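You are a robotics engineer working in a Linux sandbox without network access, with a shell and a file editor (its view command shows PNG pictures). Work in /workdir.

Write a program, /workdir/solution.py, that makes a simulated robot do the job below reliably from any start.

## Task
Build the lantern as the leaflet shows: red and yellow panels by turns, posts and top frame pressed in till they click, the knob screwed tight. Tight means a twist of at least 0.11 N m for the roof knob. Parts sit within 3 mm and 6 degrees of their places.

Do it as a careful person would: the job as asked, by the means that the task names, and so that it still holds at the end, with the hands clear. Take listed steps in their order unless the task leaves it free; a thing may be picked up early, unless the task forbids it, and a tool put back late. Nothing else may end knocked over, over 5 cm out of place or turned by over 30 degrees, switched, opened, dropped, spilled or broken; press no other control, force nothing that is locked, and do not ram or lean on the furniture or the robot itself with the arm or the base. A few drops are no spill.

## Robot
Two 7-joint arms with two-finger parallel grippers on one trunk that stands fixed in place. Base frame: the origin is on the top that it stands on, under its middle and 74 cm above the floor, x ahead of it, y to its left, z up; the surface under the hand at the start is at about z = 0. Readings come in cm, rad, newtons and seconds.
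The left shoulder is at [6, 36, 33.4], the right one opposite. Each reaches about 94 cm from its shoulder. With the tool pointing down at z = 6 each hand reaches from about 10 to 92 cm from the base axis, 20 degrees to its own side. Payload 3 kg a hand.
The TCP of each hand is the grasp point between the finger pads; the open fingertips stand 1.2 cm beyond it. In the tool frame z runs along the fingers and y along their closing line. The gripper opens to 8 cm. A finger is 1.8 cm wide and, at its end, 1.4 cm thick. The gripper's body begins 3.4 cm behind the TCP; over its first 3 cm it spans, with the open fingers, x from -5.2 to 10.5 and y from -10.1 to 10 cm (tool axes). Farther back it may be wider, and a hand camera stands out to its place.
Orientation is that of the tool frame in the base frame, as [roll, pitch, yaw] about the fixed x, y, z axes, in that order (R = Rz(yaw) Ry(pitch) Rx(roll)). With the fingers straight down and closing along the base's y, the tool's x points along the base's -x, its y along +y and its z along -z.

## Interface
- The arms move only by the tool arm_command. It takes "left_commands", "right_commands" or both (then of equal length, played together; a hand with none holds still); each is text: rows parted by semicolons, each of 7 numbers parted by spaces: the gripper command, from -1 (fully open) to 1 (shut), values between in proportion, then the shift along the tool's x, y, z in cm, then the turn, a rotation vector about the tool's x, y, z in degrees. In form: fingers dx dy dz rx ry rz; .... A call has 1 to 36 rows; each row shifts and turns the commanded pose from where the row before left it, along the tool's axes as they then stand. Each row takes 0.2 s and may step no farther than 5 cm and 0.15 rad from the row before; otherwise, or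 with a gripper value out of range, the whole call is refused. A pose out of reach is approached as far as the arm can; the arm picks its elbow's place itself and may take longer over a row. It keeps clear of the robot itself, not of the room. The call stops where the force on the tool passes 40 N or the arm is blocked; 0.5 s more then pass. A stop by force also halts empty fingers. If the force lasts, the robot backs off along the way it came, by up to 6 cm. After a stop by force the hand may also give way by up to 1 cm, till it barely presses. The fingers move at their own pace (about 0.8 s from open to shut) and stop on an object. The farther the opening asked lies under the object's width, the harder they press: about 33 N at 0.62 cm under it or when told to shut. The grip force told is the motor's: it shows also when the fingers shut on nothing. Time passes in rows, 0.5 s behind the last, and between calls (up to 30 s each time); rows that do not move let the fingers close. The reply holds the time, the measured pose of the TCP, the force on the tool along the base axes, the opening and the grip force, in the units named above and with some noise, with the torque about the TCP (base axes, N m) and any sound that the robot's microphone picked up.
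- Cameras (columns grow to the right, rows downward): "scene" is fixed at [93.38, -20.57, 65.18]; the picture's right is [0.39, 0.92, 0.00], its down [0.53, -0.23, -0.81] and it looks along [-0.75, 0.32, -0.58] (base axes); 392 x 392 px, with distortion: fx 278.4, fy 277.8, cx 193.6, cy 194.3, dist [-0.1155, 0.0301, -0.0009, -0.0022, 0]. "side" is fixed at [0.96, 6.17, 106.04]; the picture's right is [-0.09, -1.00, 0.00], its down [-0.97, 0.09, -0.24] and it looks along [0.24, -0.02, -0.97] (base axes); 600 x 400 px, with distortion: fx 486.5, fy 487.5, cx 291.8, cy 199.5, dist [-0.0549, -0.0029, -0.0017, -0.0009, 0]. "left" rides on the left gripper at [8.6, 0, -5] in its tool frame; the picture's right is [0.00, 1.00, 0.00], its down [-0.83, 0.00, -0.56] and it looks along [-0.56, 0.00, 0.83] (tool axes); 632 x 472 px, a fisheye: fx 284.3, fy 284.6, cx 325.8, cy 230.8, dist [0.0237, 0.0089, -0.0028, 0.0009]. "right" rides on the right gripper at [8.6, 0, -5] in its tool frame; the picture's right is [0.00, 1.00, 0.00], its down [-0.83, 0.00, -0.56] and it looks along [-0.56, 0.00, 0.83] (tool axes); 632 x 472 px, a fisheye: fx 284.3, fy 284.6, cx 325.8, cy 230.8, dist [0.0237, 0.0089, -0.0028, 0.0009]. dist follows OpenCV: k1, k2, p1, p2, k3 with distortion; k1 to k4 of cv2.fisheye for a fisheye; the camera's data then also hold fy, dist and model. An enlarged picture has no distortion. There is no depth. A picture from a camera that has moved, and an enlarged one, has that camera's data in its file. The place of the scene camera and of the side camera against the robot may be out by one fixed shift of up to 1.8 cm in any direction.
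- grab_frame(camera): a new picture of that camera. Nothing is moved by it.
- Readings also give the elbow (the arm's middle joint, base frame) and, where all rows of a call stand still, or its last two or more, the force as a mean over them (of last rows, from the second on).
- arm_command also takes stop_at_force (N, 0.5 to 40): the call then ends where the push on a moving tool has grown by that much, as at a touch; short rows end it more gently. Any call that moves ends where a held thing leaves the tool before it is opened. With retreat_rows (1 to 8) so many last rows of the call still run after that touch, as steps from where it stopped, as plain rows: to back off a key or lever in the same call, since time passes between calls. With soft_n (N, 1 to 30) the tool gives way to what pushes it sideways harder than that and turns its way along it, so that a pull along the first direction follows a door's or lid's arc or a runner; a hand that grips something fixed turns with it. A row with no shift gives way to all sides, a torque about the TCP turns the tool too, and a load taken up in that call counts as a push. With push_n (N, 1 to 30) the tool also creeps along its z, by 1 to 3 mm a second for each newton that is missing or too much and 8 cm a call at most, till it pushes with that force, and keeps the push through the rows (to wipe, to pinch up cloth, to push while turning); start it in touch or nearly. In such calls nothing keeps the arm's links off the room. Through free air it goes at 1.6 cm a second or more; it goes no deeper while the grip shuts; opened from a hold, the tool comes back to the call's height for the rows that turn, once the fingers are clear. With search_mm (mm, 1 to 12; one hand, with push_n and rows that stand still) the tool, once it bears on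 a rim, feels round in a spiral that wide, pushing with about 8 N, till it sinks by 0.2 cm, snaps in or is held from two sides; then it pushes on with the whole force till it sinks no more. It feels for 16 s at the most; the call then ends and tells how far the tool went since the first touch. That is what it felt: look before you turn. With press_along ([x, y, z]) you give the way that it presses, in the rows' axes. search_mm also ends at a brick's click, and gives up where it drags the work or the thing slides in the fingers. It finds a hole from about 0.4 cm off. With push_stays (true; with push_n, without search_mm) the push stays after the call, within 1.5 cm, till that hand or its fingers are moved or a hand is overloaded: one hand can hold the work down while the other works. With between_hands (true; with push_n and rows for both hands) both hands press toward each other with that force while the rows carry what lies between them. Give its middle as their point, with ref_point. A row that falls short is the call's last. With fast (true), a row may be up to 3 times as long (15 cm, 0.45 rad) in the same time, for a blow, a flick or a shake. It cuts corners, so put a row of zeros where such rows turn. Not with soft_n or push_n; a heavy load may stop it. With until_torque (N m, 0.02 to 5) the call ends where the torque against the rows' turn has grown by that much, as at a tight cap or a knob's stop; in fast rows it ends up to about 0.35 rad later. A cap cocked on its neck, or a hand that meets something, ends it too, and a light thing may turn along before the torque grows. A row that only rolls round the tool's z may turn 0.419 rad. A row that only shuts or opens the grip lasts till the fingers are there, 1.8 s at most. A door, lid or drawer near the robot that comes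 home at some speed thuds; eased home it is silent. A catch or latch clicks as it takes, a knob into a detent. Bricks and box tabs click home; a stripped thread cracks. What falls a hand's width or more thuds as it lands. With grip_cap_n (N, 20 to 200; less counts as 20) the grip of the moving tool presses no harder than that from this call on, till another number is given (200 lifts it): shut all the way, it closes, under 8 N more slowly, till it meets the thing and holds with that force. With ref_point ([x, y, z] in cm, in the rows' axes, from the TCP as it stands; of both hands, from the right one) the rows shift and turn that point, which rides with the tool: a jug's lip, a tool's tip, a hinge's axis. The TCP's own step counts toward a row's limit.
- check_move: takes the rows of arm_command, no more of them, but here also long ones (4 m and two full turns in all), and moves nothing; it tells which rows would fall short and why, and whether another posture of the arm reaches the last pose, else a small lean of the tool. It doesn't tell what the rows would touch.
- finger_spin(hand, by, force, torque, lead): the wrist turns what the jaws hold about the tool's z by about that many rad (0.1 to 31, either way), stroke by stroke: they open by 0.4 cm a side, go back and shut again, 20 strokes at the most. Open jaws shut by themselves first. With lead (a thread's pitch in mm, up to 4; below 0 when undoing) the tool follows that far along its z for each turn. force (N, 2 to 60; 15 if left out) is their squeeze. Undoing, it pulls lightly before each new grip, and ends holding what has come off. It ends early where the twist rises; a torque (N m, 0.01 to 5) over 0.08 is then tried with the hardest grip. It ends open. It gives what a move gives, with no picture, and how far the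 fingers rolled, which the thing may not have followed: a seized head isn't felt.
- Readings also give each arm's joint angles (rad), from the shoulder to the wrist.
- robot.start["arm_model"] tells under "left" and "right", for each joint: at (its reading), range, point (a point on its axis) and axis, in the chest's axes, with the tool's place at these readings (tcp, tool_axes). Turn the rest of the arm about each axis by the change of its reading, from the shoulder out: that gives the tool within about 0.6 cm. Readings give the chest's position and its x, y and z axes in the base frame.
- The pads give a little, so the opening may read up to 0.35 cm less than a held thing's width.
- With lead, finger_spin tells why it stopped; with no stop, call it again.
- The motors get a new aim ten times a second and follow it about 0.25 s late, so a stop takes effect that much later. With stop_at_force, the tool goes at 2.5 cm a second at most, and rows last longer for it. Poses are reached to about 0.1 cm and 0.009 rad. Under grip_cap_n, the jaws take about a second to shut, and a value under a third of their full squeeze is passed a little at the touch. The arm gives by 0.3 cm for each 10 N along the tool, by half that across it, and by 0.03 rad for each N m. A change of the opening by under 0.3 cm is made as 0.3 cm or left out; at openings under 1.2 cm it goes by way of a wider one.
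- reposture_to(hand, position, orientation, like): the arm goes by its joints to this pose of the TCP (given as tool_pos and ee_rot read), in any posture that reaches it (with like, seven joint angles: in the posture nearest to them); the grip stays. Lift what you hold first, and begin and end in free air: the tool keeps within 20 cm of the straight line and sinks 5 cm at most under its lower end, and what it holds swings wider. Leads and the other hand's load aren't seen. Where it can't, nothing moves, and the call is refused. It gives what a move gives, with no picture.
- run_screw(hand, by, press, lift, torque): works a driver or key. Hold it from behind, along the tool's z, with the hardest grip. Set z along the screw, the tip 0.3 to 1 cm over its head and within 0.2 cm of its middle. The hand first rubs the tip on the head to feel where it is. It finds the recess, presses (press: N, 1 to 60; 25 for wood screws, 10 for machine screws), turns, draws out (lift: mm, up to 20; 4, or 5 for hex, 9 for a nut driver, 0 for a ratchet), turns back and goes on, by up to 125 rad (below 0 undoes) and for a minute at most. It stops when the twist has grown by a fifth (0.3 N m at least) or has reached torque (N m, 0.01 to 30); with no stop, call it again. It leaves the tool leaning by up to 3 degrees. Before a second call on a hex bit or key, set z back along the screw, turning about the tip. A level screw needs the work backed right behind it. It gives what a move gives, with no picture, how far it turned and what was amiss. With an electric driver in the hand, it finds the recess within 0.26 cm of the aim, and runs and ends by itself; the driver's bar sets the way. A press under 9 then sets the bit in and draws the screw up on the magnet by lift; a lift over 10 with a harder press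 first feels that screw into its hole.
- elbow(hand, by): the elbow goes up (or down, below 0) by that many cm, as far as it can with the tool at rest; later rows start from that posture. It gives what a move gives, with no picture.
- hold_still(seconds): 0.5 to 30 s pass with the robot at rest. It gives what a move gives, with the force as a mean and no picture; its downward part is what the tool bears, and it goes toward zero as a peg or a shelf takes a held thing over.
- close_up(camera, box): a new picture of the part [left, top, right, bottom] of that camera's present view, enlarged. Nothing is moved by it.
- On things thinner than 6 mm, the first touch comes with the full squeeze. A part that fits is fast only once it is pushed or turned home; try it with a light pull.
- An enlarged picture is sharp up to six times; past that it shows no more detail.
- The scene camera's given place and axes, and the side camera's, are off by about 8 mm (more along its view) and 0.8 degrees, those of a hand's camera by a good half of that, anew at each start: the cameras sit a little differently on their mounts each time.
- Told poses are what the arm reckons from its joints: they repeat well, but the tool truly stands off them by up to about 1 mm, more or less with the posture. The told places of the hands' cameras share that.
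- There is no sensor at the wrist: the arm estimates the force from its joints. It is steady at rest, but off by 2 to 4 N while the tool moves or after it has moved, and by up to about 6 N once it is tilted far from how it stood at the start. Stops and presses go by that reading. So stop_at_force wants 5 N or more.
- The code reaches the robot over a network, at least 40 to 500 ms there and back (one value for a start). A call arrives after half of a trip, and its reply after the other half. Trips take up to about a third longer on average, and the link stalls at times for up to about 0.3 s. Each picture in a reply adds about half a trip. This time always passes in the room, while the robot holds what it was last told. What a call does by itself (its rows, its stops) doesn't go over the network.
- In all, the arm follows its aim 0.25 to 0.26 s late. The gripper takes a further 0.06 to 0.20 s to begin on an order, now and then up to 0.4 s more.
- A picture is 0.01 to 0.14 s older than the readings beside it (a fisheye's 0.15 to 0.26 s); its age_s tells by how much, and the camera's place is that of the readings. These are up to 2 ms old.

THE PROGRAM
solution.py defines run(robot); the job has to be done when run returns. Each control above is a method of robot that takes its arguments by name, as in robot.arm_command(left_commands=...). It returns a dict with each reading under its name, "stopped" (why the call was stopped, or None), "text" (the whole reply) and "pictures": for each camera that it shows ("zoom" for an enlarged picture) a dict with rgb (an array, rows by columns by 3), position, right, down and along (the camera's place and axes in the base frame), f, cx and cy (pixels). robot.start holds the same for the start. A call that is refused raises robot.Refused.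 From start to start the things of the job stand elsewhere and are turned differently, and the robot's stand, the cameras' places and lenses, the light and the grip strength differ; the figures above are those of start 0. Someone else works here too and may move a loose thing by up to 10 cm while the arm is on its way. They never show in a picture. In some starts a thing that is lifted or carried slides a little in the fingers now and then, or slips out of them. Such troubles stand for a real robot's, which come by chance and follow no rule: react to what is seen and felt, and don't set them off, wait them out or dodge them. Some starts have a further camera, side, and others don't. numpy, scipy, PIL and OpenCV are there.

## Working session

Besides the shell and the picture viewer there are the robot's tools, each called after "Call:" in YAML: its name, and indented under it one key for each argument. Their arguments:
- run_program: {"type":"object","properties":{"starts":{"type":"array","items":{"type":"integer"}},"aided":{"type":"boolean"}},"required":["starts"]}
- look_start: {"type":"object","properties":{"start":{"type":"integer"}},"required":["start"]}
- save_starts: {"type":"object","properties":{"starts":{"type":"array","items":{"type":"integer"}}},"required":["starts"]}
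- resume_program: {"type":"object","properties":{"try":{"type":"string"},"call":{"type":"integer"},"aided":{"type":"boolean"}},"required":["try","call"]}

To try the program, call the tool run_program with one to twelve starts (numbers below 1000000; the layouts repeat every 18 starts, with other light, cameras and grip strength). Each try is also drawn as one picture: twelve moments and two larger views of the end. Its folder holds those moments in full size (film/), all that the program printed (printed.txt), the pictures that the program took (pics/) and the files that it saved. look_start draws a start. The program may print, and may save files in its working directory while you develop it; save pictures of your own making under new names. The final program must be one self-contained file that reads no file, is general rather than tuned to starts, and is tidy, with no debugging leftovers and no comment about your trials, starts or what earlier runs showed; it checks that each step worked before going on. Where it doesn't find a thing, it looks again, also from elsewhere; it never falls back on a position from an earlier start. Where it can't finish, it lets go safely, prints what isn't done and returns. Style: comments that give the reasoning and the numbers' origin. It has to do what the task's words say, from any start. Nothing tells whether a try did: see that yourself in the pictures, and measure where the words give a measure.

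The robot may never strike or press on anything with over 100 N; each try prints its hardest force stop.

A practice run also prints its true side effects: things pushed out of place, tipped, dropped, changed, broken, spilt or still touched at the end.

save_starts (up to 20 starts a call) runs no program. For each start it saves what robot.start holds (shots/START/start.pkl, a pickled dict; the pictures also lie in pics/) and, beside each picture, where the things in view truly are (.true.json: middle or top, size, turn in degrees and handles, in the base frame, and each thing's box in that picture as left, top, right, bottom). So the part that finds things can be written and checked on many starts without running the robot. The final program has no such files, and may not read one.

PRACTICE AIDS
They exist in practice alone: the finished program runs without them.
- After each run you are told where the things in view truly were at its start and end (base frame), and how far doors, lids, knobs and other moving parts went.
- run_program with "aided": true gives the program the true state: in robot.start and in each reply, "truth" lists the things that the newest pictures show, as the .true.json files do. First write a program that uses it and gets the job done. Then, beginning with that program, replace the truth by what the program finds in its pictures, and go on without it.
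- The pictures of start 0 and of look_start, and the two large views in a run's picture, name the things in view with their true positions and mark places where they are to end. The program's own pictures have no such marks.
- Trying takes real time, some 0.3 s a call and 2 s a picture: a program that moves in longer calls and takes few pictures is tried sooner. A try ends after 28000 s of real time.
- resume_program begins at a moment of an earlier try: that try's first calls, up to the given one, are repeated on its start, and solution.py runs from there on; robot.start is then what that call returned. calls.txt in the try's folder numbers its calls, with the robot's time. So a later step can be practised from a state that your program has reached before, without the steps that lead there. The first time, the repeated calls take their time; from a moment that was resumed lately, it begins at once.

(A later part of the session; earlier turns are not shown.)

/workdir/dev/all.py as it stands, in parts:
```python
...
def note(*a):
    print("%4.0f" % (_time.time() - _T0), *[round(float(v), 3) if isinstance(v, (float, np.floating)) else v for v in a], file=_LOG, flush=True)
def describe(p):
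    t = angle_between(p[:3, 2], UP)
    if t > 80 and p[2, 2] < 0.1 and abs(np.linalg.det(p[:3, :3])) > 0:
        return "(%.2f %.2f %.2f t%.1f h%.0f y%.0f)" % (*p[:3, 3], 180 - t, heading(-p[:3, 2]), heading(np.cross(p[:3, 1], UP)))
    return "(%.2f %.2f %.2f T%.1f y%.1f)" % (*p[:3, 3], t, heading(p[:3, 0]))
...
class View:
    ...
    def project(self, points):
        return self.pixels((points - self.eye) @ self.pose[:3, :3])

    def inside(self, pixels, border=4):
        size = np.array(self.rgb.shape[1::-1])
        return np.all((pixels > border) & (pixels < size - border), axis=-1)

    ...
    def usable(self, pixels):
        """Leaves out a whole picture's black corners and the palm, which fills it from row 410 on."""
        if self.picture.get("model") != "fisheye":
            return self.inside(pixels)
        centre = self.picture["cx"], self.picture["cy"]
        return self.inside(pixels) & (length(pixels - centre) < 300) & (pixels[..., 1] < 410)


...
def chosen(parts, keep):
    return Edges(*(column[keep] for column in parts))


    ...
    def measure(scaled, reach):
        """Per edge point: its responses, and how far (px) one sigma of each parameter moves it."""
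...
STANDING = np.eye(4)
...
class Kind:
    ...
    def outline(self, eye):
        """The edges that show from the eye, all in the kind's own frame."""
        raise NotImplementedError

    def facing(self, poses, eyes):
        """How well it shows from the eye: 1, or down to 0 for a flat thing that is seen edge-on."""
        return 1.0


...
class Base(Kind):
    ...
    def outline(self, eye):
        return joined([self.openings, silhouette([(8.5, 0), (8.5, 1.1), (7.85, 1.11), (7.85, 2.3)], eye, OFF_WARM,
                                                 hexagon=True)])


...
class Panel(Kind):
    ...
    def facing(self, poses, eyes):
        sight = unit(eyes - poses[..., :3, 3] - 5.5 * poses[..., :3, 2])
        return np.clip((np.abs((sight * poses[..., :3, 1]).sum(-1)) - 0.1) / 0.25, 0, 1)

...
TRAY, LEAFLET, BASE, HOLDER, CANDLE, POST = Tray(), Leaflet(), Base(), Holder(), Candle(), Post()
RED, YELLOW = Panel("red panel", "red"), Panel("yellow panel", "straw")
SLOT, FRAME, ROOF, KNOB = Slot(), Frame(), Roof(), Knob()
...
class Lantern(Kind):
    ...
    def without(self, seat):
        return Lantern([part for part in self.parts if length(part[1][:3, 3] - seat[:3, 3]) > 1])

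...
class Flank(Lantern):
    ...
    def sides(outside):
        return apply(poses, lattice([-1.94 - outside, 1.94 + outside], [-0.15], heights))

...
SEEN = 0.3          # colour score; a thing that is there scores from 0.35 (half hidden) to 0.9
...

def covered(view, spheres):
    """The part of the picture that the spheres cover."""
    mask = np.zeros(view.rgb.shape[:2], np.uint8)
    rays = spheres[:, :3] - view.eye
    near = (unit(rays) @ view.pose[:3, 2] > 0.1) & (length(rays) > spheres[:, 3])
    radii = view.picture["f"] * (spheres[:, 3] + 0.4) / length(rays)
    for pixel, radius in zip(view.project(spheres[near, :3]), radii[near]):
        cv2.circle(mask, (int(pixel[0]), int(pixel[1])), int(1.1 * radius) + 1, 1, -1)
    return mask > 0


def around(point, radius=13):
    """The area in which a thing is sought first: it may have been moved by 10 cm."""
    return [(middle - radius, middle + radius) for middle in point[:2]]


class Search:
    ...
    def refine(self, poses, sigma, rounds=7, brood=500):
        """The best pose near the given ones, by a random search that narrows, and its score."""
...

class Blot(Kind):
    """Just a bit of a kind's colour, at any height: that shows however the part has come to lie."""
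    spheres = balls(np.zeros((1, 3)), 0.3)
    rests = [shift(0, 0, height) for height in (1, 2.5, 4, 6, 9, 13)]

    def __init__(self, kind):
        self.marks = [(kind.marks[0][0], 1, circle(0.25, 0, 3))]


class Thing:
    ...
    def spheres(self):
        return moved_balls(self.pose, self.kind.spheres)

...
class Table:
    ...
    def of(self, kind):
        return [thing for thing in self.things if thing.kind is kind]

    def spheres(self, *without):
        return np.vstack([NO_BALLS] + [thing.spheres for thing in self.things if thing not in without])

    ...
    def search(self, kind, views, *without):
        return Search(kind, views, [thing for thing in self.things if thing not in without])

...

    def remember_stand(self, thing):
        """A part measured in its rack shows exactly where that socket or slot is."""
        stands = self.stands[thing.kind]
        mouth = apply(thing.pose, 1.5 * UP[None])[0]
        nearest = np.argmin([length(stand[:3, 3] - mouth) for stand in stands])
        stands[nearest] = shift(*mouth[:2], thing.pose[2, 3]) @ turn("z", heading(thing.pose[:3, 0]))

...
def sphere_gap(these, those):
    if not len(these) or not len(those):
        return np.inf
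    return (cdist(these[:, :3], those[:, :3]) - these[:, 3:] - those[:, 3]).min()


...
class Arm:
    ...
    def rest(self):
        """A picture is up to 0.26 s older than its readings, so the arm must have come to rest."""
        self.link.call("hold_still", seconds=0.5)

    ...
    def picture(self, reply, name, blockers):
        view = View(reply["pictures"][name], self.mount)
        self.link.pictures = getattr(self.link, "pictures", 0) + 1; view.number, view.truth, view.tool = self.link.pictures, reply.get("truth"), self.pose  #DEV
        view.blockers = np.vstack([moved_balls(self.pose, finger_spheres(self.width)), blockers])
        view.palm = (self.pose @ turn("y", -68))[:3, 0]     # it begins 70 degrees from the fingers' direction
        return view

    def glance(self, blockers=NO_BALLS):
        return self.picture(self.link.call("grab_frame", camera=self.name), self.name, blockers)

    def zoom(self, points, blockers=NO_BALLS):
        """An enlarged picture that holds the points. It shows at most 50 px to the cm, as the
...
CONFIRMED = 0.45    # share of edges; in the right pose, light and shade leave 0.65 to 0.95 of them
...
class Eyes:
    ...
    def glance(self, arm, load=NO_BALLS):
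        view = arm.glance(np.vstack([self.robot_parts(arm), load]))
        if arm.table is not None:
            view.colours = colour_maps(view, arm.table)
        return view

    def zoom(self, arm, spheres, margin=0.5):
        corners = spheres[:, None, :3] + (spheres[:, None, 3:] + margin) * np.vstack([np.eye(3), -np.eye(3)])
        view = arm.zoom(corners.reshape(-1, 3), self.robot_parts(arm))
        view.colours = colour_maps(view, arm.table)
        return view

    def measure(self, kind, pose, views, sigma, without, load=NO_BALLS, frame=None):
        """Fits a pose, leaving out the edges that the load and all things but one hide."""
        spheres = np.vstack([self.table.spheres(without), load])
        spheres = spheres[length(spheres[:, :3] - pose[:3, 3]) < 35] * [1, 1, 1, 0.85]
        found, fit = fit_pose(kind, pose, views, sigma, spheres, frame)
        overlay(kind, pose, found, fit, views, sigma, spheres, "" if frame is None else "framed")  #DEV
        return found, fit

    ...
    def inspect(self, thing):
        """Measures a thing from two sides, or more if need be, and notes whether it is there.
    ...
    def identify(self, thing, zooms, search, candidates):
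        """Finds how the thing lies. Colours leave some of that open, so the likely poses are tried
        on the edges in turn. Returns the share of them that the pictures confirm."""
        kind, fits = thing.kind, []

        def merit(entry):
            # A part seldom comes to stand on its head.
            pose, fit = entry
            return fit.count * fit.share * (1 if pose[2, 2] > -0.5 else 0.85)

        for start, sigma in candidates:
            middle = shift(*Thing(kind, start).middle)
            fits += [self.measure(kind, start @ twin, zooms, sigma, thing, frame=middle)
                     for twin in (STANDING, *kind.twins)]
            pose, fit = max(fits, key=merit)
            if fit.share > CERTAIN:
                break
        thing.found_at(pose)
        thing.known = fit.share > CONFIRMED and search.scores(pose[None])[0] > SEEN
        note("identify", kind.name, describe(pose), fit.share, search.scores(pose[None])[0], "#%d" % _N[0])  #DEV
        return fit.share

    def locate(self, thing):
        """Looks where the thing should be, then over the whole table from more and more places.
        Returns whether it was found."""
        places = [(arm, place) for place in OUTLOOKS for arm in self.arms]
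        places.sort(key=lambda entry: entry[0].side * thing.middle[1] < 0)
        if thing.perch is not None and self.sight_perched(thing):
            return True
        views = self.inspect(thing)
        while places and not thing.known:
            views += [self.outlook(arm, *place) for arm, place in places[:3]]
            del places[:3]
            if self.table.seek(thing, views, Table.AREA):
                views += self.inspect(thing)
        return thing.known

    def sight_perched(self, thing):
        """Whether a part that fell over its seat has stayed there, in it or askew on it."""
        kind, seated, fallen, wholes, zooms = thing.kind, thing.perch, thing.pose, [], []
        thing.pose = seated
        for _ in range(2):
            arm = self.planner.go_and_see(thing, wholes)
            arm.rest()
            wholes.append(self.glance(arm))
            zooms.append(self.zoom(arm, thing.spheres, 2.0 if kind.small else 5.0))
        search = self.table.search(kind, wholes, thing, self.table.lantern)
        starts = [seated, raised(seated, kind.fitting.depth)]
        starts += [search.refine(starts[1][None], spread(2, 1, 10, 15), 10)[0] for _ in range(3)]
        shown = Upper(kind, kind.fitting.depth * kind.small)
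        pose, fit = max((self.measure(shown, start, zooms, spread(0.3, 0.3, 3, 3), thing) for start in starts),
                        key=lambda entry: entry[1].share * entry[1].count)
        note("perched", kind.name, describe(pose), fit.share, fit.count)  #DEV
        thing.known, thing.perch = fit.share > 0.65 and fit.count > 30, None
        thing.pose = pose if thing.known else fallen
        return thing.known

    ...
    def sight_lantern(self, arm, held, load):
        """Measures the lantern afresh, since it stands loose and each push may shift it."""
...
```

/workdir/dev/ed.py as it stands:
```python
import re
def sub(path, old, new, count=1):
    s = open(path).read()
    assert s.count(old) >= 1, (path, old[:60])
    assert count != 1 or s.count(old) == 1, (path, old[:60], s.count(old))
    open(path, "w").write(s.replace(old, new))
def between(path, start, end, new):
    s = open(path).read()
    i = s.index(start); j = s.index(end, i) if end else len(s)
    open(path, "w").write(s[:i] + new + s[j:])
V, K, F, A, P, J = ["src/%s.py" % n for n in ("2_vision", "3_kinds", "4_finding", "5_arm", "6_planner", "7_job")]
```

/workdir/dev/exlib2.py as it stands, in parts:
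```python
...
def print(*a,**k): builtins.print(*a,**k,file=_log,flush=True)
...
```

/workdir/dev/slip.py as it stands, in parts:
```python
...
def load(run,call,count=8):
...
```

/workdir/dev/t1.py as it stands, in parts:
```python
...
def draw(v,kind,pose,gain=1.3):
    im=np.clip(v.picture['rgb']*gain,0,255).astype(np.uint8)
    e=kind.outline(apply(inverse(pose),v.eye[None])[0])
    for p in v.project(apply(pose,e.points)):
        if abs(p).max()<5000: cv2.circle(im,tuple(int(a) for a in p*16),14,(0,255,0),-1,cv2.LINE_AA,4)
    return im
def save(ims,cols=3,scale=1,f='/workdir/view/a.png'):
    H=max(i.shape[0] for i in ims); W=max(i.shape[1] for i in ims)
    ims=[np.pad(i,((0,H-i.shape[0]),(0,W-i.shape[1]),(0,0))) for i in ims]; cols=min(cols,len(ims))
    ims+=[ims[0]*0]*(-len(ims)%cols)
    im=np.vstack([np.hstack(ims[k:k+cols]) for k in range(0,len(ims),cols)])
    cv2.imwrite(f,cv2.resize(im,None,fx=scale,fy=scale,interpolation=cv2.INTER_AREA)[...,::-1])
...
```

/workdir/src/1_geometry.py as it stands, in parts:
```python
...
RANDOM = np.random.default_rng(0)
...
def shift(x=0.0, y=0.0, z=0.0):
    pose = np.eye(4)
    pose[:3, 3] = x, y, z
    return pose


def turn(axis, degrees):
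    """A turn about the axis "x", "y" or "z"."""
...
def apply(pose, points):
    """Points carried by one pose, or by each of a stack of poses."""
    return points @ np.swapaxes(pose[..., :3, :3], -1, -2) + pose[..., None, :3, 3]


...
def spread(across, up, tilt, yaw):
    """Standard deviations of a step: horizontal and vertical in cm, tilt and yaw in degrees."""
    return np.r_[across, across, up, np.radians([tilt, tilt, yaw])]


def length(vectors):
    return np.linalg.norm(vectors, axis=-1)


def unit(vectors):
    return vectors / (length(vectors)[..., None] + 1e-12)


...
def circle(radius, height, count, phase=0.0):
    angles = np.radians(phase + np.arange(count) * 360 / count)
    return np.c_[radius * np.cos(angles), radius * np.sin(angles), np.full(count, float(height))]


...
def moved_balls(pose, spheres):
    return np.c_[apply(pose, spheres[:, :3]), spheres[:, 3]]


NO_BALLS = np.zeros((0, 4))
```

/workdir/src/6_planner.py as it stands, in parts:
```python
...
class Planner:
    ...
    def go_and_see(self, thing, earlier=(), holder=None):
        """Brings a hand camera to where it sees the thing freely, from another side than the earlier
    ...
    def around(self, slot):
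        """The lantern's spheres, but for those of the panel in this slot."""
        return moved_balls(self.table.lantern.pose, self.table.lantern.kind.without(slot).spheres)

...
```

View /workdir/view/a.png

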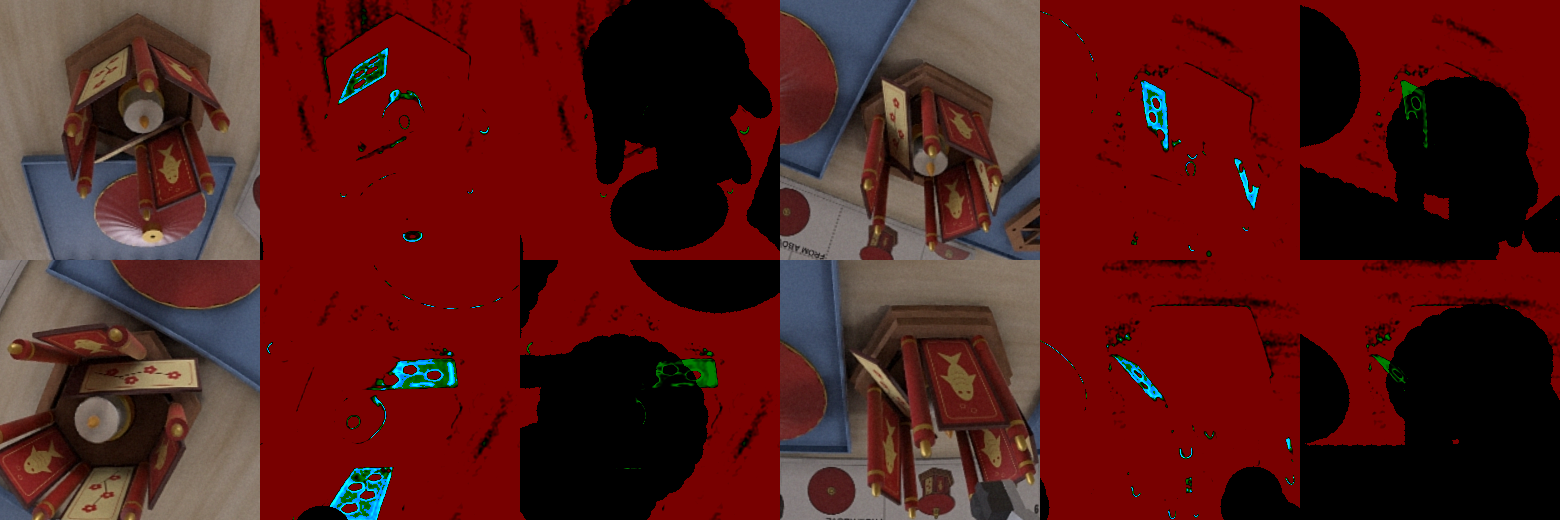

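```bash
cd /workdir; sed -n 268,283p src/6_planner.py; cat src/1_geometry.py | sed -n 20,122p; cat > /tmp/rim.py <<'EOF'
exec(open('/workdir/dev/slip.py').read())
def depth_map(view, spheres):
    image = np.full(view.rgb.shape[:2], 1e3, np.float32)
    rays = spheres[:, :3] - view.eye
    far = length(rays)
    near = np.flatnonzero((unit(rays) @ view.pose[:3, 2] > 0.1) & (far > spheres[:, 3]))
    near = near[np.argsort(-far[near])]
    for pixel, distance, radius in zip(view.project(spheres[near, :3]), far[near], spheres[near, 3]):
        cv2.circle(image, (int(pixel[0]), int(pixel[1])), int(1.1 * view.picture["f"] * radius / distance) + 1, distance, -1)
    return image

class RimSearch(Search):
    def __init__(self, thing, views, table):
        kind = self.kind = thing.kind
        self.rim = chosen(kind.outline(np.array([0, 9, 5.0])), slice(1, 60, 3))
        colour, self.centre = kind.marks[0][0], table.lantern.middle
        self.others = table.spheres(thing)
        self.others = self.others[length(self.others[:, :3] - self.centre) < 40]
        alike = [other for other in (POST, RED, ROOF) if kind is RED] + [YELLOW]
        alike = np.vstack([NO_BALLS] + [moved_balls(pose, other.spheres) for o in table.things if o is not thing for other, pose in o.pieces if other in alike])
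        self.layers = []
        for view in views:
            scale = view.picture["f"] / length(self.centre - view.eye)
            red = cv2.GaussianBlur(np.log(view.rgb[..., 0]), (0, 0), scale / 30)
            slope = np.dstack(np.gradient(red)[::-1]) * scale
            steep = length(slope) > 1.2
            gaps = np.array([cv2.distanceTransform((~steep | (unit(slope) @ -way < 0.93)).astype(np.uint8), cv2.DIST_L2, 3) for way in circle(1, 0, 16)[:, :2]]) / scale
            patch = (view.colours[colour] > 0.2) & (depth_map(view, alike + [0, 0, 0, 0.15]) > 500)
            patch = cv2.morphologyEx(patch.astype(np.uint8), cv2.MORPH_OPEN, np.ones((1+int(0.25*scale),) * 2))
            self.layers.append((view, gaps, depth_map(view, np.vstack([self.others * [1, 1, 1, 0.85], view.blockers])), patch, steep))
        self.reach = 1.0

    def lookup(self, view, points, depth):
        pixels = view.project(points)
        column, row = np.moveaxis(np.clip(pixels, 0, np.array(depth.shape[::-1]) - 1).astype(int), -1, 0)
        return pixels, (row, column), view.inside(pixels) & (length(points - view.eye) < depth[row, column] + 0.5)

    def scores(self, poses):
        total = 0
        for view, gaps, depth, patch, _ in self.layers:
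            away = ((view.eye - poses[:, :3, 3]) * poses[:, :3, 1]).sum(1) < 0
            shown = np.where(away[:, None, None], poses @ turn("z", 180), poses)
            pixels, where, seen = self.lookup(view, apply(shown, self.rim.points), depth)
            along = view.project(apply(shown, self.rim.points + 0.1 * self.rim.along)) - pixels
            out = view.project(apply(shown, self.rim.points + 0.1 * self.rim.across)) - pixels
            out -= unit(along) * (out * unit(along)).sum(-1, keepdims=True)
            bins = np.rint(np.arctan2(out[..., 1], out[..., 0]) * 8 / np.pi).astype(int) % 16
            value = (seen * (1 - 1.5 * np.minimum(gaps[(bins, *where)] / self.reach, 1))).mean(1)
            _, where, seen = self.lookup(view, apply(poses, self.kind.marks[0][2]), depth)
            total = total + (value + (seen * patch[where]).mean(1)) * self.kind.facing(poses, view.eye)
        return total / len(self.layers)

    def candidates(self):
        points = self.centre + RANDOM.uniform([-13, -13, -6], [13, 13, 9], (100000, 3))
        votes = 0
        for view, _, depth, patch, _ in self.layers:
            _, where, seen = self.lookup(view, points, depth)
            votes = votes + seen * (patch[where] - 0.3)
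        anchors = points[np.argsort(-votes)[:150]]
        print('anchors', anchors.mean(0), anchors.std(0), np.sort(votes)[[-150,-1]])
        poses = np.tile(np.eye(4), (40000, 1, 1))
        poses[:, :3, :3] = Rotation.random(len(poses), random_state=RANDOM).as_matrix()
        on = RANDOM.uniform([-1.7, 0, 1.7], [1.7, 0, 10.5], (len(poses), 3))
        poses[:, :3, 3] = RANDOM.choice(anchors, len(poses)) - np.einsum("nij,nj->ni", poses[:, :3, :3], on)
        self.reach = 1.0
        poses = poses[np.argsort(-self.scores(poses))[:30]]
        self.reach = 0.5
        return sorted((self.refine(pose[None], spread(0.6, 0.6, 8, 8), 8, 200) for pose in poses), key=lambda e: -e[1])

def test(b,th,views,zooms,show=True):
    t0=time.time(); S=RimSearch(th,views,b.table); t1=time.time(); C=S.candidates(); print('time',t1-t0,time.time()-t1)
    for pose,s in C[:6]: print(describe(pose),round(s,3),Thing(th.kind,pose).middle, 'normal',pose[:3,1])
    fits=[]
    for pose,s in C[:3]:
        for tw in (STANDING,*th.kind.twins):
            p,f=b.eyes.measure(th.kind,pose@tw,zooms,spread(0.3,0.3,3,3),th,frame=shift(*Thing(th.kind,pose).middle)); print('  ',describe(p),round(f.share,2),f.count, 'gap',sphere_gap(moved_balls(p,th.kind.spheres),S.others)); fits.append((f.share*f.count,p))
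    p=max(fits,key=lambda e:e[0])[1]
    ims=[]
    for v,gaps,depth,patch,steep in S.layers:
        im=draw(v,th.kind,p); im2=np.dstack([steep*255,patch*255,(depth<500)*90]).astype(np.uint8); ims+=[im,im2]
    if show: save(ims,4,0.65)
if __name__=='__main__':
    b,P=load('056_start193',608); th=[x for x in b.table.of(YELLOW) if not x.known][0]
    test(b,th,[z for w,z in P[:4]],[z for w,z in P[:4]])
    test(b,th,[w for w,z in P[:4]],[z for w,z in P[:4]])
EOF
python3 /tmp/rim.py
```

```text
                if any(arm.reaches([*path, tool, before]) for path in self.routes(arm, arm.pose, before)):
                    note("FIRST", round(cost, 1), len(refused), arm.name, describe(tool))  #DEV
                    self.go(arm, before)
                    return arm, tool
                note(" first?", round(cost, 1), arm.name, describe(tool), arm.link.readings["text"][:170])  #DEV
                refused.append((arm, tool))
        raise Setback("no hand gets there")

    def go_and_see(self, thing, earlier=(), holder=None):
        """Brings a hand camera to where it sees the thing freely, from another side than the earlier
        views, and returns its arm. If one arm holds the thing, the other looks from its own side."""
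        sight = unit(np.array([-0.35, 0.0, 1.0]))       # in the tool frame; it passes the fingers
        near = (24 if holder else 16) + np.ptp(thing.spheres[:, :3], axis=0).max()
        tools = np.array([downward(yaw, pitch) for yaw in range(0, 360, 30) for pitch in (-15, 0, 20, 45, 65)] * 2)
        distances = np.repeat([near, near + 10], len(tools) // 2)
        eyes = thing.middle - distances[:, None] * (tools[:, :3, :3] @ sight)
from scipy.spatial.distance import cdist
from scipy.spatial.transform import Rotation

RANDOM = np.random.default_rng(0)
UP = np.array([0.0, 0.0, 1.0])
inverse = np.linalg.inv


# ------------------------------------------------------------------------------------------------
# Poses
# ------------------------------------------------------------------------------------------------

def shift(x=0.0, y=0.0, z=0.0):
    pose = np.eye(4)
    pose[:3, 3] = x, y, z
    return pose


def turn(axis, degrees):
    """A turn about the axis "x", "y" or "z"."""
    i, j = {"x": (1, 2), "y": (2, 0), "z": (0, 1)}[axis]
    cos, sin = np.cos(np.radians(degrees)), np.sin(np.radians(degrees))
    pose = np.eye(4)
    pose[i, i], pose[i, j], pose[j, i], pose[j, j] = cos, -sin, sin, cos
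    return pose


def apply(pose, points):
    """Points carried by one pose, or by each of a stack of poses."""
    return points @ np.swapaxes(pose[..., :3, :3], -1, -2) + pose[..., None, :3, 3]


def nudged(pose, step):
    """The pose shifted by step[:3] and turned about its own origin by step[3:] (rad), both in the
    outer frame's axes. A stack of steps gives a stack of poses."""
    step = np.asarray(step, float)
    out = np.broadcast_to(pose, step.shape[:-1] + (4, 4)).copy()
    out[..., :3, :3] = Rotation.from_rotvec(step[..., 3:]).as_matrix() @ pose[:3, :3]
    out[..., :3, 3] += step[..., :3]
    return out


def step_between(start, end):
    """The step with which `nudged` turns one pose into the other."""
    rotation = Rotation.from_matrix(end[:3, :3] @ start[:3, :3].T)
    return np.r_[end[:3, 3] - start[:3, 3], rotation.as_rotvec()]


def subdivided(poses, distance, degrees):
    """The poses with so many put in between that no step is longer than the limits."""
    out = [poses[0]]
    for start, end in zip(poses, poses[1:]):
        step = step_between(start, end)
        count = 1 + int(max(length(step[:3]) / distance, np.degrees(length(step[3:])) / degrees))
        out += list(nudged(start, np.outer(np.arange(1, count + 1) / count, step)))
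    return np.array(out)


def spread(across, up, tilt, yaw):
    """Standard deviations of a step: horizontal and vertical in cm, tilt and yaw in degrees."""
    return np.r_[across, across, up, np.radians([tilt, tilt, yaw])]


def length(vectors):
    return np.linalg.norm(vectors, axis=-1)


def unit(vectors):
    return vectors / (length(vectors)[..., None] + 1e-12)


def angle_between(a, b):
    return np.degrees(np.arccos(np.clip(unit(a) @ unit(b), -1, 1)))


def heading(vector):
    return np.degrees(np.arctan2(vector[1], vector[0]))


def wrapped(degrees, period=360):
    return (degrees + period / 2) % period - period / 2


def circle(radius, height, count, phase=0.0):
    angles = np.radians(phase + np.arange(count) * 360 / count)
    return np.c_[radius * np.cos(angles), radius * np.sin(angles), np.full(count, float(height))]


def lattice(xs, ys, zs):
    return np.array(list(itertools.product(xs, ys, zs)), float)


def balls(points, radius):
    """Spheres as rows of x, y, z, radius. Obstacles and things that block a view are made of them."""
    return np.c_[points, np.full(len(points), radius)]


def moved_balls(pose, spheres):
    return np.c_[apply(pose, spheres[:, :3]), spheres[:, 3]]


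NO_BALLS = np.zeros((0, 4))

anchors [ 36.698 -13.549   3.393] [1.642 0.855 1.858] [0.8 2.1]
time 1.2799546718597412 3.25186824798584
(32.58 -15.95 4.32 t86.9 h-148 y35) 0.79 [ 37.228 -13.027   4.018] normal [-0.445  0.645 -0.621]
(32.50 -15.95 4.16 t89.3 h-148 y32) 0.789 [ 37.175 -13.049   4.091] normal [-0.422  0.665 -0.617]
(32.70 -15.89 4.12 t82.3 h-148 y38) 0.783 [ 37.332 -13.018   3.385] normal [-0.478  0.607 -0.635]
(32.58 -15.93 4.18 t87.6 h-148 y-146) 0.78 [ 37.259 -13.055   3.947] normal [ 0.426 -0.641  0.639]
(33.00 -15.86 3.55 t94.7 h-146 y30) 0.743 [ 37.561 -12.828   3.997] normal [-0.389  0.678 -0.623]
(43.46 -9.23 2.41 T83.9 y114.4) 0.712 [ 38.819 -12.114   2.993] normal [-0.467  0.624 -0.627]
   (32.64 -15.88 4.28 t89.4 h-148 y33) 0.65 149 gap -0.6410237284955057
   (43.10 -9.23 4.22 t90.2 h32 y33) 0.79 179 gap -0.6219789493507799
   (32.64 -15.88 4.26 t89.6 h-148 y33) 0.65 150 gap -0.6431433362683452
   (43.13 -9.22 4.22 t90.2 h32 y33) 0.83 187 gap -0.6434581622305283
   (32.87 -15.80 4.23 t88.1 h-148 y34) 0.61 141 gap -0.7968661263976908
   (42.97 -9.43 2.98 T84.0 y114.3) 0.52 118 gap -0.8875459984398115
anchors [ 36.127 -13.815   4.223] [1.257 0.882 1.54 ] [1.8 2.1]
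time 0.7031114101409912 3.8287594318389893
(32.80 -15.57 3.99 t88.5 h-150 y32) 0.871 [ 37.557 -12.813   3.848] normal [-0.382  0.622 -0.684]
(32.80 -15.57 3.87 t89.8 h-150 y-150) 0.87 [ 37.56  -12.809   3.847] normal [ 0.368 -0.63   0.684]
(32.81 -15.54 3.97 t88.8 h-150 y31) 0.87 [ 37.585 -12.812   3.861] normal [-0.37   0.62  -0.692]
(32.80 -15.55 3.93 t91.0 h-150 y-151) 0.868 [ 37.556 -12.782   4.02 ] normal [ 0.356 -0.635  0.686]
(32.71 -15.63 4.13 t89.1 h-149 y31) 0.862 [ 37.443 -12.829   4.049] normal [-0.378  0.617 -0.691]
(32.87 -15.62 3.80 t90.1 h-149 y-149) 0.858 [ 37.601 -12.817   3.816] normal [ 0.381 -0.645  0.662]
   (32.86 -15.73 4.24 t90.0 h-148 y32) 0.78 179 gap -0.7153685317046338
   (43.09 -9.31 4.12 t90.2 h32 y33) 0.78 177 gap -0.5407515258206004
   (32.86 -15.73 4.23 t90.0 h-148 y-148) 0.77 178 gap -0.7149403824278615
   (43.17 -9.22 4.19 t90.2 h32 y-147) 0.87 195 gap -0.6378600908553883
   (32.84 -15.82 4.15 t89.8 h-148 y33) 0.78 177 gap -0.6759854491648033
   (43.17 -9.22 4.19 t90.2 h32 y33) 0.87 194 gap -0.63679443104507
```

View /workdir/view/a.png

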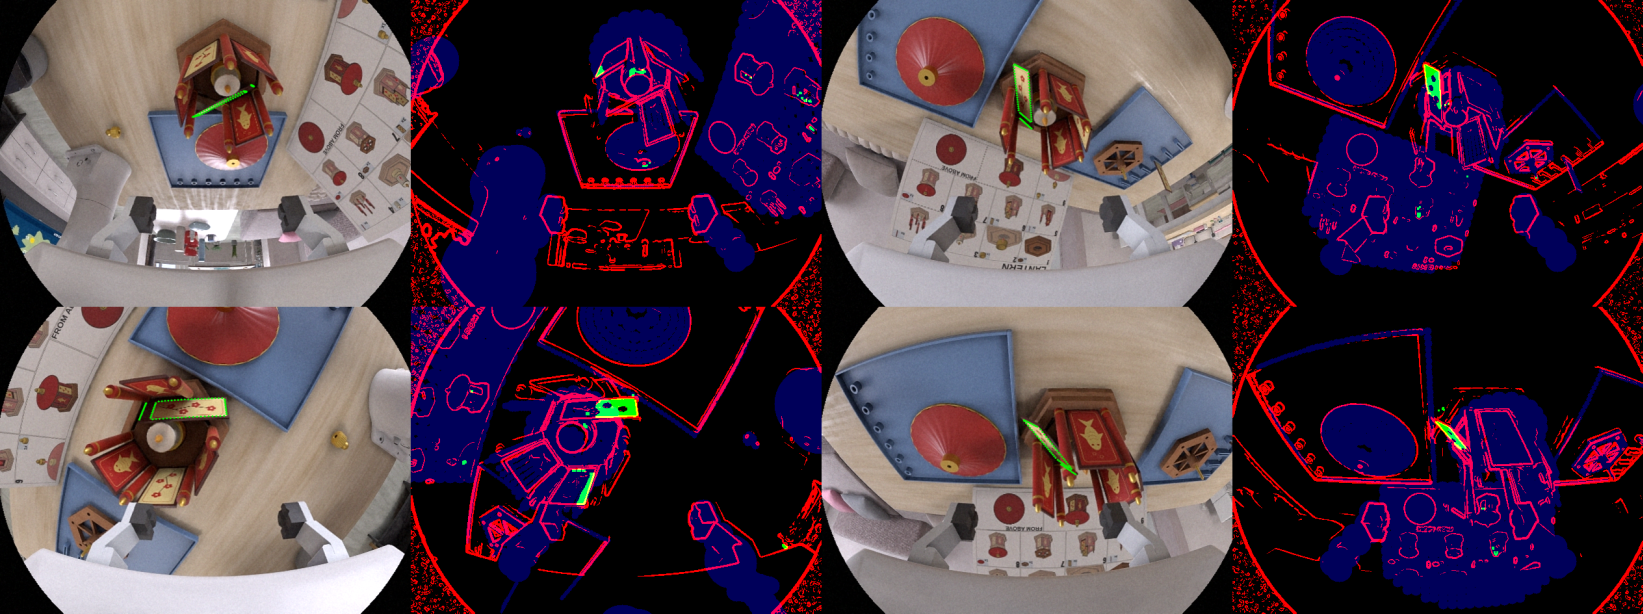

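```bash
cd /workdir; cp -r src src_bak14; cat > /tmp/e.py <<'EOF'
exec(open("dev/ed.py").read())
between(F,'def covered(view, spheres):','def around(point, radius=13):','''def depths(view, spheres):
    """For each pixel the distance of the nearest sphere that covers it; infinite where none does."""
    image = np.full(view.rgb.shape[:2], np.inf, np.float32)
    spheres = spheres[np.argsort(-length(spheres[:, :3] - view.eye))]
    rays = spheres[:, :3] - view.eye
    near = (unit(rays) @ view.pose[:3, 2] > 0.1) & (length(rays) > spheres[:, 3])
    for pixel, distance, radius in zip(view.project(spheres[near, :3]), length(rays[near]), spheres[near, 3]):
        size = int(1.1 * view.picture["f"] * radius / distance) + 1
        cv2.circle(image, (int(pixel[0]), int(pixel[1])), size, distance, -1)
    return image


def covered(view, spheres, margin=0.4):
    """The part of the picture that the spheres cover."""
    return np.isfinite(depths(view, spheres + [0, 0, 0, margin]))


''')
sub(F,'''class Blot(Kind):''','''class RimSearch(Search):
    """A search for a panel that has fallen among the lantern's parts. These hide or tinge much of
    its colour, so it goes mainly by the step from the painted field to the dark rim."""

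    def __init__(self, thing, views, table):
        kind = self.kind = thing.kind
        self.rim = chosen(kind.outline(np.array([0, 9, 5])), slice(1, 60, 3))      # the field's four sides
        self.centre, self.layers = table.lantern.middle, []
        alike = np.vstack([NO_BALLS] + [moved_balls(pose, part.spheres) for other in table.things
                                        if other is not thing for part, pose in other.pieces
                                        if part is YELLOW or kind is RED and part in (RED, POST, ROOF)])
        for view in views:
            scale = view.picture["f"] / length(self.centre - view.eye)      # px to the cm
            # For each of 16 directions, how far (cm) each pixel is from an edge that darkens that way.
            fall = -scale * np.dstack(np.gradient(np.log(view.rgb[..., 0]))[::-1])
            gaps = [cv2.distanceTransform(np.uint8((length(fall) < 1.2) | (unit(fall) @ way < 0.93)), cv2.DIST_L2, 3)
                    for way in circle(1, 0, 16)[:, :2]]
            # Where its colour shows and no known part accounts for that.
            patch = np.uint8((view.colours[kind.marks[0][0]] > 0.2) & ~covered(view, alike, 0.15))
            patch = cv2.morphologyEx(patch, cv2.MORPH_OPEN, np.ones((3, 3)))
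            known = depths(view, np.vstack([table.spheres(thing) * [1, 1, 1, 0.85], view.blockers]))
            self.layers.append((view, np.array(gaps) / scale, patch, known))

    @staticmethod
    def places(view, points, known):
        """The rows and columns of the points, and which of them stand free in front of the known things."""
        pixels = view.project(points)
        column, row = np.moveaxis(np.clip(pixels, 0, np.array(known.shape[::-1]) - 1).astype(int), -1, 0)
        return (row, column), view.usable(pixels) & (length(points - view.eye) < known[row, column] - 0.6)

    def scores(self, poses):
        total = 0
        for view, gaps, patch, known in self.layers:
            away = ((view.eye - poses[:, :3, 3]) * poses[:, :3, 1]).sum(1) < 0
            faces = np.where(away[:, None, None], poses @ turn("z", 180), poses)
            points = apply(faces, self.rim.points)
            along, out = (view.project(apply(faces, self.rim.points + 0.1 * way)) - view.project(points)
                          for way in (self.rim.along, self.rim.across))
            out -= unit(along) * (out * unit(along)).sum(-1, keepdims=True)
            ways = np.rint(np.arctan2(out[..., 1], out[..., 0]) * 8 / np.pi).astype(int) % 16
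            where, free = self.places(view, points, known)
            rim = (free * (1 - 2.5 * np.minimum(gaps[(ways, *where)], 0.6))).mean(1)
            where, free = self.places(view, apply(poses, self.kind.marks[0][2]), known)
            total = total + (rim + (free * patch[where]).mean(1)) * self.kind.facing(poses, view.eye)
        return total / len(self.layers)

    def candidates(self):
        """The likeliest poses of those whose field holds a point that shows its colour from most sides."""
        points, votes = self.centre + RANDOM.uniform([-13, -13, -6], [13, 13, 9], (100000, 3)), 0
        for view, _, patch, known in self.layers:
            where, free = self.places(view, points, known)
            votes = votes + free * (patch[where] - 0.3)
        poses = np.tile(np.eye(4), (40000, 1, 1))
        poses[:, :3, :3] = Rotation.random(len(poses), random_state=RANDOM).as_matrix()
        held = apply(poses, RANDOM.uniform([-1.7, 0, 1.7], [1.7, 0, 10.5], (len(poses), 1, 3)))[:, 0]
        poses[:, :3, 3] = RANDOM.choice(points[np.argsort(-votes)[:150]], len(poses)) - held
        found = [self.refine(poses[k][None], spread(0.6, 0.6, 8, 8), 8, 200)
                 for k in np.argsort(-self.scores(poses))[:30]]
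        return sorted(found, key=lambda entry: -entry[1])[:4]


class Blot(Kind):''')
sub(J,'''        views = self.inspect(thing)
        while places and not thing.known:
''','''        views = self.inspect(thing)
        if isinstance(thing.kind, Panel) and not thing.known:
            self.sight_among(thing)
        while places and not thing.known:
''')
sub(J,'''    def sight_perched(self, thing):''','''    def sight_among(self, thing):
        """Looks into the lantern from four sides for a fallen panel, and notes whether it is there."""
        kind, lantern, wholes, zooms = thing.kind, self.table.lantern, [], []
        for _ in range(4):
            arm = self.planner.go_and_see(lantern, wholes, steepest=True)
            arm.rest()
            wholes.append(self.glance(arm))
            zooms.append(self.zoom(arm, lantern.spheres, 3.0))
        self.sight_lantern(arm, thing, NO_BALLS)
        candidates = RimSearch(thing, wholes, self.table).candidates()
        note("rim", [(describe(pose), round(score, 2)) for pose, score in candidates])  #DEV
        fits = [self.measure(kind, start @ twin, zooms, spread(0.3, 0.3, 3, 3), thing,
                             frame=shift(*Thing(kind, start).middle))
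                for start, score in candidates if score > 0.2 for twin in (STANDING, *kind.twins)]
        for pose, fit in sorted(fits, key=lambda entry: -entry[1].share * entry[1].count):
            note("among", kind.name, describe(pose), fit.share, fit.count)  #DEV
            if fit.share > 0.65 and fit.count > 60 and not self.table.has_panel_at(pose, thing):
                thing.pose, thing.known = pose, True
                return

    def sight_perched(self, thing):''')
sub(J,'''        thing.known = fit.share > CONFIRMED and search.scores(pose[None])[0] > SEEN
''','''        # A panel that is placed wrongly can still have one side and one end right.
        enough = 0.65 if isinstance(kind, Panel) else CONFIRMED
        thing.known = fit.share > enough and search.scores(pose[None])[0] > SEEN
''')
sub(F,'''    def remember_stand(self, thing):''','''    def has_panel_at(self, pose, without):
        """Whether a known panel has its painted field where a panel with this pose would."""
        return any(length(((place - pose) @ shift(0, 0, 6.1))[:3, 3]) < 1 for thing in self.things
                   if thing is not without for kind, place in thing.pieces if isinstance(kind, Panel))

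    def remember_stand(self, thing):''')
EOF
python3 /tmp/e.py; sed -n '/def go_and_see(self/,/def go_and_see_lean/p' src/6_planner.py
```

```text
    def go_and_see(self, thing, earlier=(), holder=None):
        """Brings a hand camera to where it sees the thing freely, from another side than the earlier
        views, and returns its arm. If one arm holds the thing, the other looks from its own side."""
        sight = unit(np.array([-0.35, 0.0, 1.0]))       # in the tool frame; it passes the fingers
        near = (24 if holder else 16) + np.ptp(thing.spheres[:, :3], axis=0).max()
        tools = np.array([downward(yaw, pitch) for yaw in range(0, 360, 30) for pitch in (-15, 0, 20, 45, 65)] * 2)
        distances = np.repeat([near, near + 10], len(tools) // 2)
        eyes = thing.middle - distances[:, None] * (tools[:, :3, :3] @ sight)
        tools[:, :3, 3] = eyes - tools[:, :3, :3] @ self.arms[0].camera[:3, 3]
        obstacles = np.vstack([self.obstacles(), holder.spheres if holder else NO_BALLS])
        blockers = np.vstack([self.obstacles(thing), PEDESTALS, holder.spheres if holder else NO_BALLS])
        blockers = blockers[length(blockers[:, :3] - thing.middle) < near + 20]
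        costs = 12 * np.array([hidden(eye, thing.spheres[:, :3], blockers).mean() for eye in eyes])
        costs += 0.1 * (distances - near) + 10 * (1 - thing.kind.facing(thing.pose, eyes))
        costs += crowding(hand_gaps(tools, OPEN, obstacles), 2.5, 5.0)
        for view in earlier:
            costs += [0.15 * max(0, 40 - angle_between(eye - thing.middle, view.eye - thing.middle)) for eye in eyes]
        if holder:
            costs[holder.side * (thing.middle[1] - tools[:, 1, 3]) < 12] = np.inf
        options = []
        for arm in (arm for arm in self.arms if arm is not holder):
            total = costs + self.costs(arm, tools, OPEN, obstacles) + (arm not in self.busy)
            options += [(cost, arm, tool) for cost, tool in zip(total, tools)]
        return self.first_reachable(options)[0]

    def go_and_see_lean(self, slot, earlier):
```

```bash
cd /workdir; sed -i 's/go_and_see(lantern, wholes, steepest=True)/go_and_see(lantern, wholes)/' src/7_job.py; cat > /tmp/rim2.py <<'EOF'
exec(open('/workdir/dev/slip.py').read())
def test(b,thing,P):
    kind=thing.kind; wholes=[w for w,z in P]; zooms=[z for w,z in P]
    t0=time.time(); C=RimSearch(thing,wholes,b.table).candidates(); print(kind.name,'time %.1f'%(time.time()-t0),[(describe(p),round(s,2)) for p,s in C])
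    fits=[b.eyes.measure(kind,start@twin,zooms,spread(0.3,0.3,3,3),thing,frame=shift(*Thing(kind,start).middle)) for start,score in C if score>0.2 for twin in (STANDING,*kind.twins)]
    for pose,fit in sorted(fits,key=lambda e:-e[1].share*e[1].count)[:3]: print('    ',describe(pose),round(fit.share,2),fit.count,b.table.has_panel_at(pose,thing))
b,P=load('056_start193',608); t=b.table; th=[x for x in t.of(YELLOW) if not x.known][0]
for sl in (slice(0,4),slice(1,5),slice(0,3)): test(b,th,P[sl])
print('absent red'); r=Thing(RED,th.pose); th.pose=shift(43.17,-9.22,4.19)@turn('z',-148)@turn('y',90)@turn('z',90-43); t.things.append(r); test(b,r,P[:4])
full=t.lantern.kind
for kind,seat in full.parts:
    if isinstance(kind,Panel):
        t.lantern.kind=full.without(seat); r.kind=kind; print('installed',kind.name,describe(t.lantern.pose@seat)); test(b,r,P[:4])
EOF
python3 /tmp/rim2.py
```

```text
yellow panel time 6.5 [('(32.69 -15.73 4.23 t90.5 h-149 y30)', np.float64(0.9)), ('(32.62 -15.72 4.09 t91.0 h-149 y30)', np.float64(0.9)), ('(32.76 -15.65 3.65 t94.0 h-149 y-153)', np.float64(0.9)), ('(32.70 -15.66 4.10 t90.0 h-149 y-149)', np.float64(0.89))]
     (43.15 -9.21 4.22 t90.0 h32 y-148) 0.84 188 False
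     (43.14 -9.21 4.23 t90.1 h32 y33) 0.83 187 False
     (43.14 -9.21 4.22 t90.1 h32 y33) 0.83 186 False
yellow panel time 5.2 [('(32.68 -15.72 4.18 t91.9 h-149 y-151)', np.float64(1.06)), ('(32.66 -15.67 4.22 t91.3 h-150 y29)', np.float64(1.05)), ('(32.73 -15.72 3.99 t92.6 h-149 y29)', np.float64(1.05)), ('(32.72 -15.68 4.03 t91.9 h-149 y30)', np.float64(1.04))]
     (43.14 -9.20 4.27 t89.9 h32 y32) 0.81 171 False
     (43.14 -9.20 4.26 t89.9 h32 y32) 0.81 171 False
     (43.14 -9.20 4.25 t90.0 h32 y32) 0.81 171 False
yellow panel time 3.8 [('(32.63 -15.73 4.40 t87.9 h-149 y-147)', np.float64(1.02)), ('(32.76 -15.67 3.72 t91.0 h-149 y30)', np.float64(1.02)), ('(32.64 -15.68 4.26 t88.2 h-150 y32)', np.float64(1.02)), ('(32.66 -15.65 4.21 t88.6 h-149 y32)', np.float64(1.02))]
     (43.16 -9.22 4.19 t90.1 h32 y33) 0.95 153 False
     (43.14 -9.21 4.22 t90.3 h32 y-147) 0.92 149 False
     (43.14 -9.22 4.21 t90.2 h32 y33) 0.92 148 False
absent red
red panel time 5.0 [('(37.79 -15.63 5.81 t76.2 h-152 y24)', np.float64(0.72)), ('(38.09 -15.86 5.96 t74.6 h-149 y25)', np.float64(0.7)), ('(37.95 -15.59 6.24 t72.9 h-151 y-156)', np.float64(0.7)), ('(48.17 -10.13 3.68 T76.4 y153.3)', np.float64(0.67))]
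     (47.92 -9.74 2.55 T75.6 y-19.3) 0.32 45 False
     (47.93 -9.67 2.34 T74.1 y-18.1) 0.3 42 False
     (47.83 -9.87 2.31 T72.8 y163.4) 0.28 40 False
installed red panel (34.40 -6.23 1.17 T0.0 y-89.7)
red panel time 6.7 [('(37.78 -15.57 5.74 t79.9 h-152 y24)', np.float64(0.7)), ('(47.99 -10.12 2.99 T72.7 y158.2)', np.float64(0.68)), ('(38.15 -15.84 5.89 t75.3 h-150 y-155)', np.float64(0.68)), ('(35.64 -13.33 1.74 T67.3 y11.6)', np.float64(0.61))]
     (35.79 -13.01 1.83 T68.9 y11.4) 0.28 48 False
     (47.97 -9.66 2.41 T74.9 y160.8) 0.31 43 False
     (33.57 -1.96 6.23 t67.8 h102 y12) 0.3 42 False
installed red panel (42.17 -1.69 1.18 T0.0 y150.3)
red panel time 6.3 [('(41.45 -2.90 13.54 t1.1 h140 y160)', np.float64(1.05)), ('(41.38 -3.03 13.76 t0.8 h103 y160)', np.float64(1.05)), ('(41.55 -2.89 13.56 t2.2 h58 y162)', np.float64(1.05)), ('(41.47 -3.01 13.46 t1.7 h-153 y160)', np.float64(1.04))]
     (41.37 -3.47 1.59 T4.6 y155.1) 0.92 34 False
     (41.41 -2.93 13.45 t2.8 h82 y156) 0.75 36 False
     (41.18 -3.46 1.37 T4.2 y162.7) 0.84 32 False
installed red panel (42.22 -10.69 1.17 T0.0 y-149.7)
red panel time 6.5 [('(42.37 -13.35 13.09 t3.3 h-59 y44)', np.float64(0.93)), ('(42.35 -13.22 13.18 t2.6 h-49 y44)', np.float64(0.93)), ('(42.50 -13.28 12.97 t3.3 h-45 y-135)', np.float64(0.92)), ('(41.78 -12.95 0.94 T3.7 y45.7)', np.float64(0.88))]
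     (41.69 -12.59 0.84 T3.8 y36.4) 0.45 74 False
     (41.84 -12.77 0.64 T4.1 y43.0) 0.38 68 False
     (41.84 -12.76 0.62 T4.1 y-137.0) 0.38 67 False
installed yellow panel (36.98 -1.71 1.18 T0.0 y30.3)
yellow panel time 6.8 [('(36.00 -3.28 13.57 t1.4 h104 y30)', np.float64(0.63)), ('(35.95 -3.17 13.69 t2.1 h104 y30)', np.float64(0.62)), ('(35.93 -3.24 13.72 t1.6 h124 y30)', np.float64(0.62)), ('(35.95 -3.23 13.79 t1.4 h127 y31)', np.float64(0.62))]
     (36.06 -3.72 1.52 T4.6 y31.7) 0.88 30 False
     (36.11 -3.64 1.52 T4.4 y31.7) 0.88 28 False
     (35.57 -2.93 13.54 t4.4 h122 y32) 0.69 34 False
```

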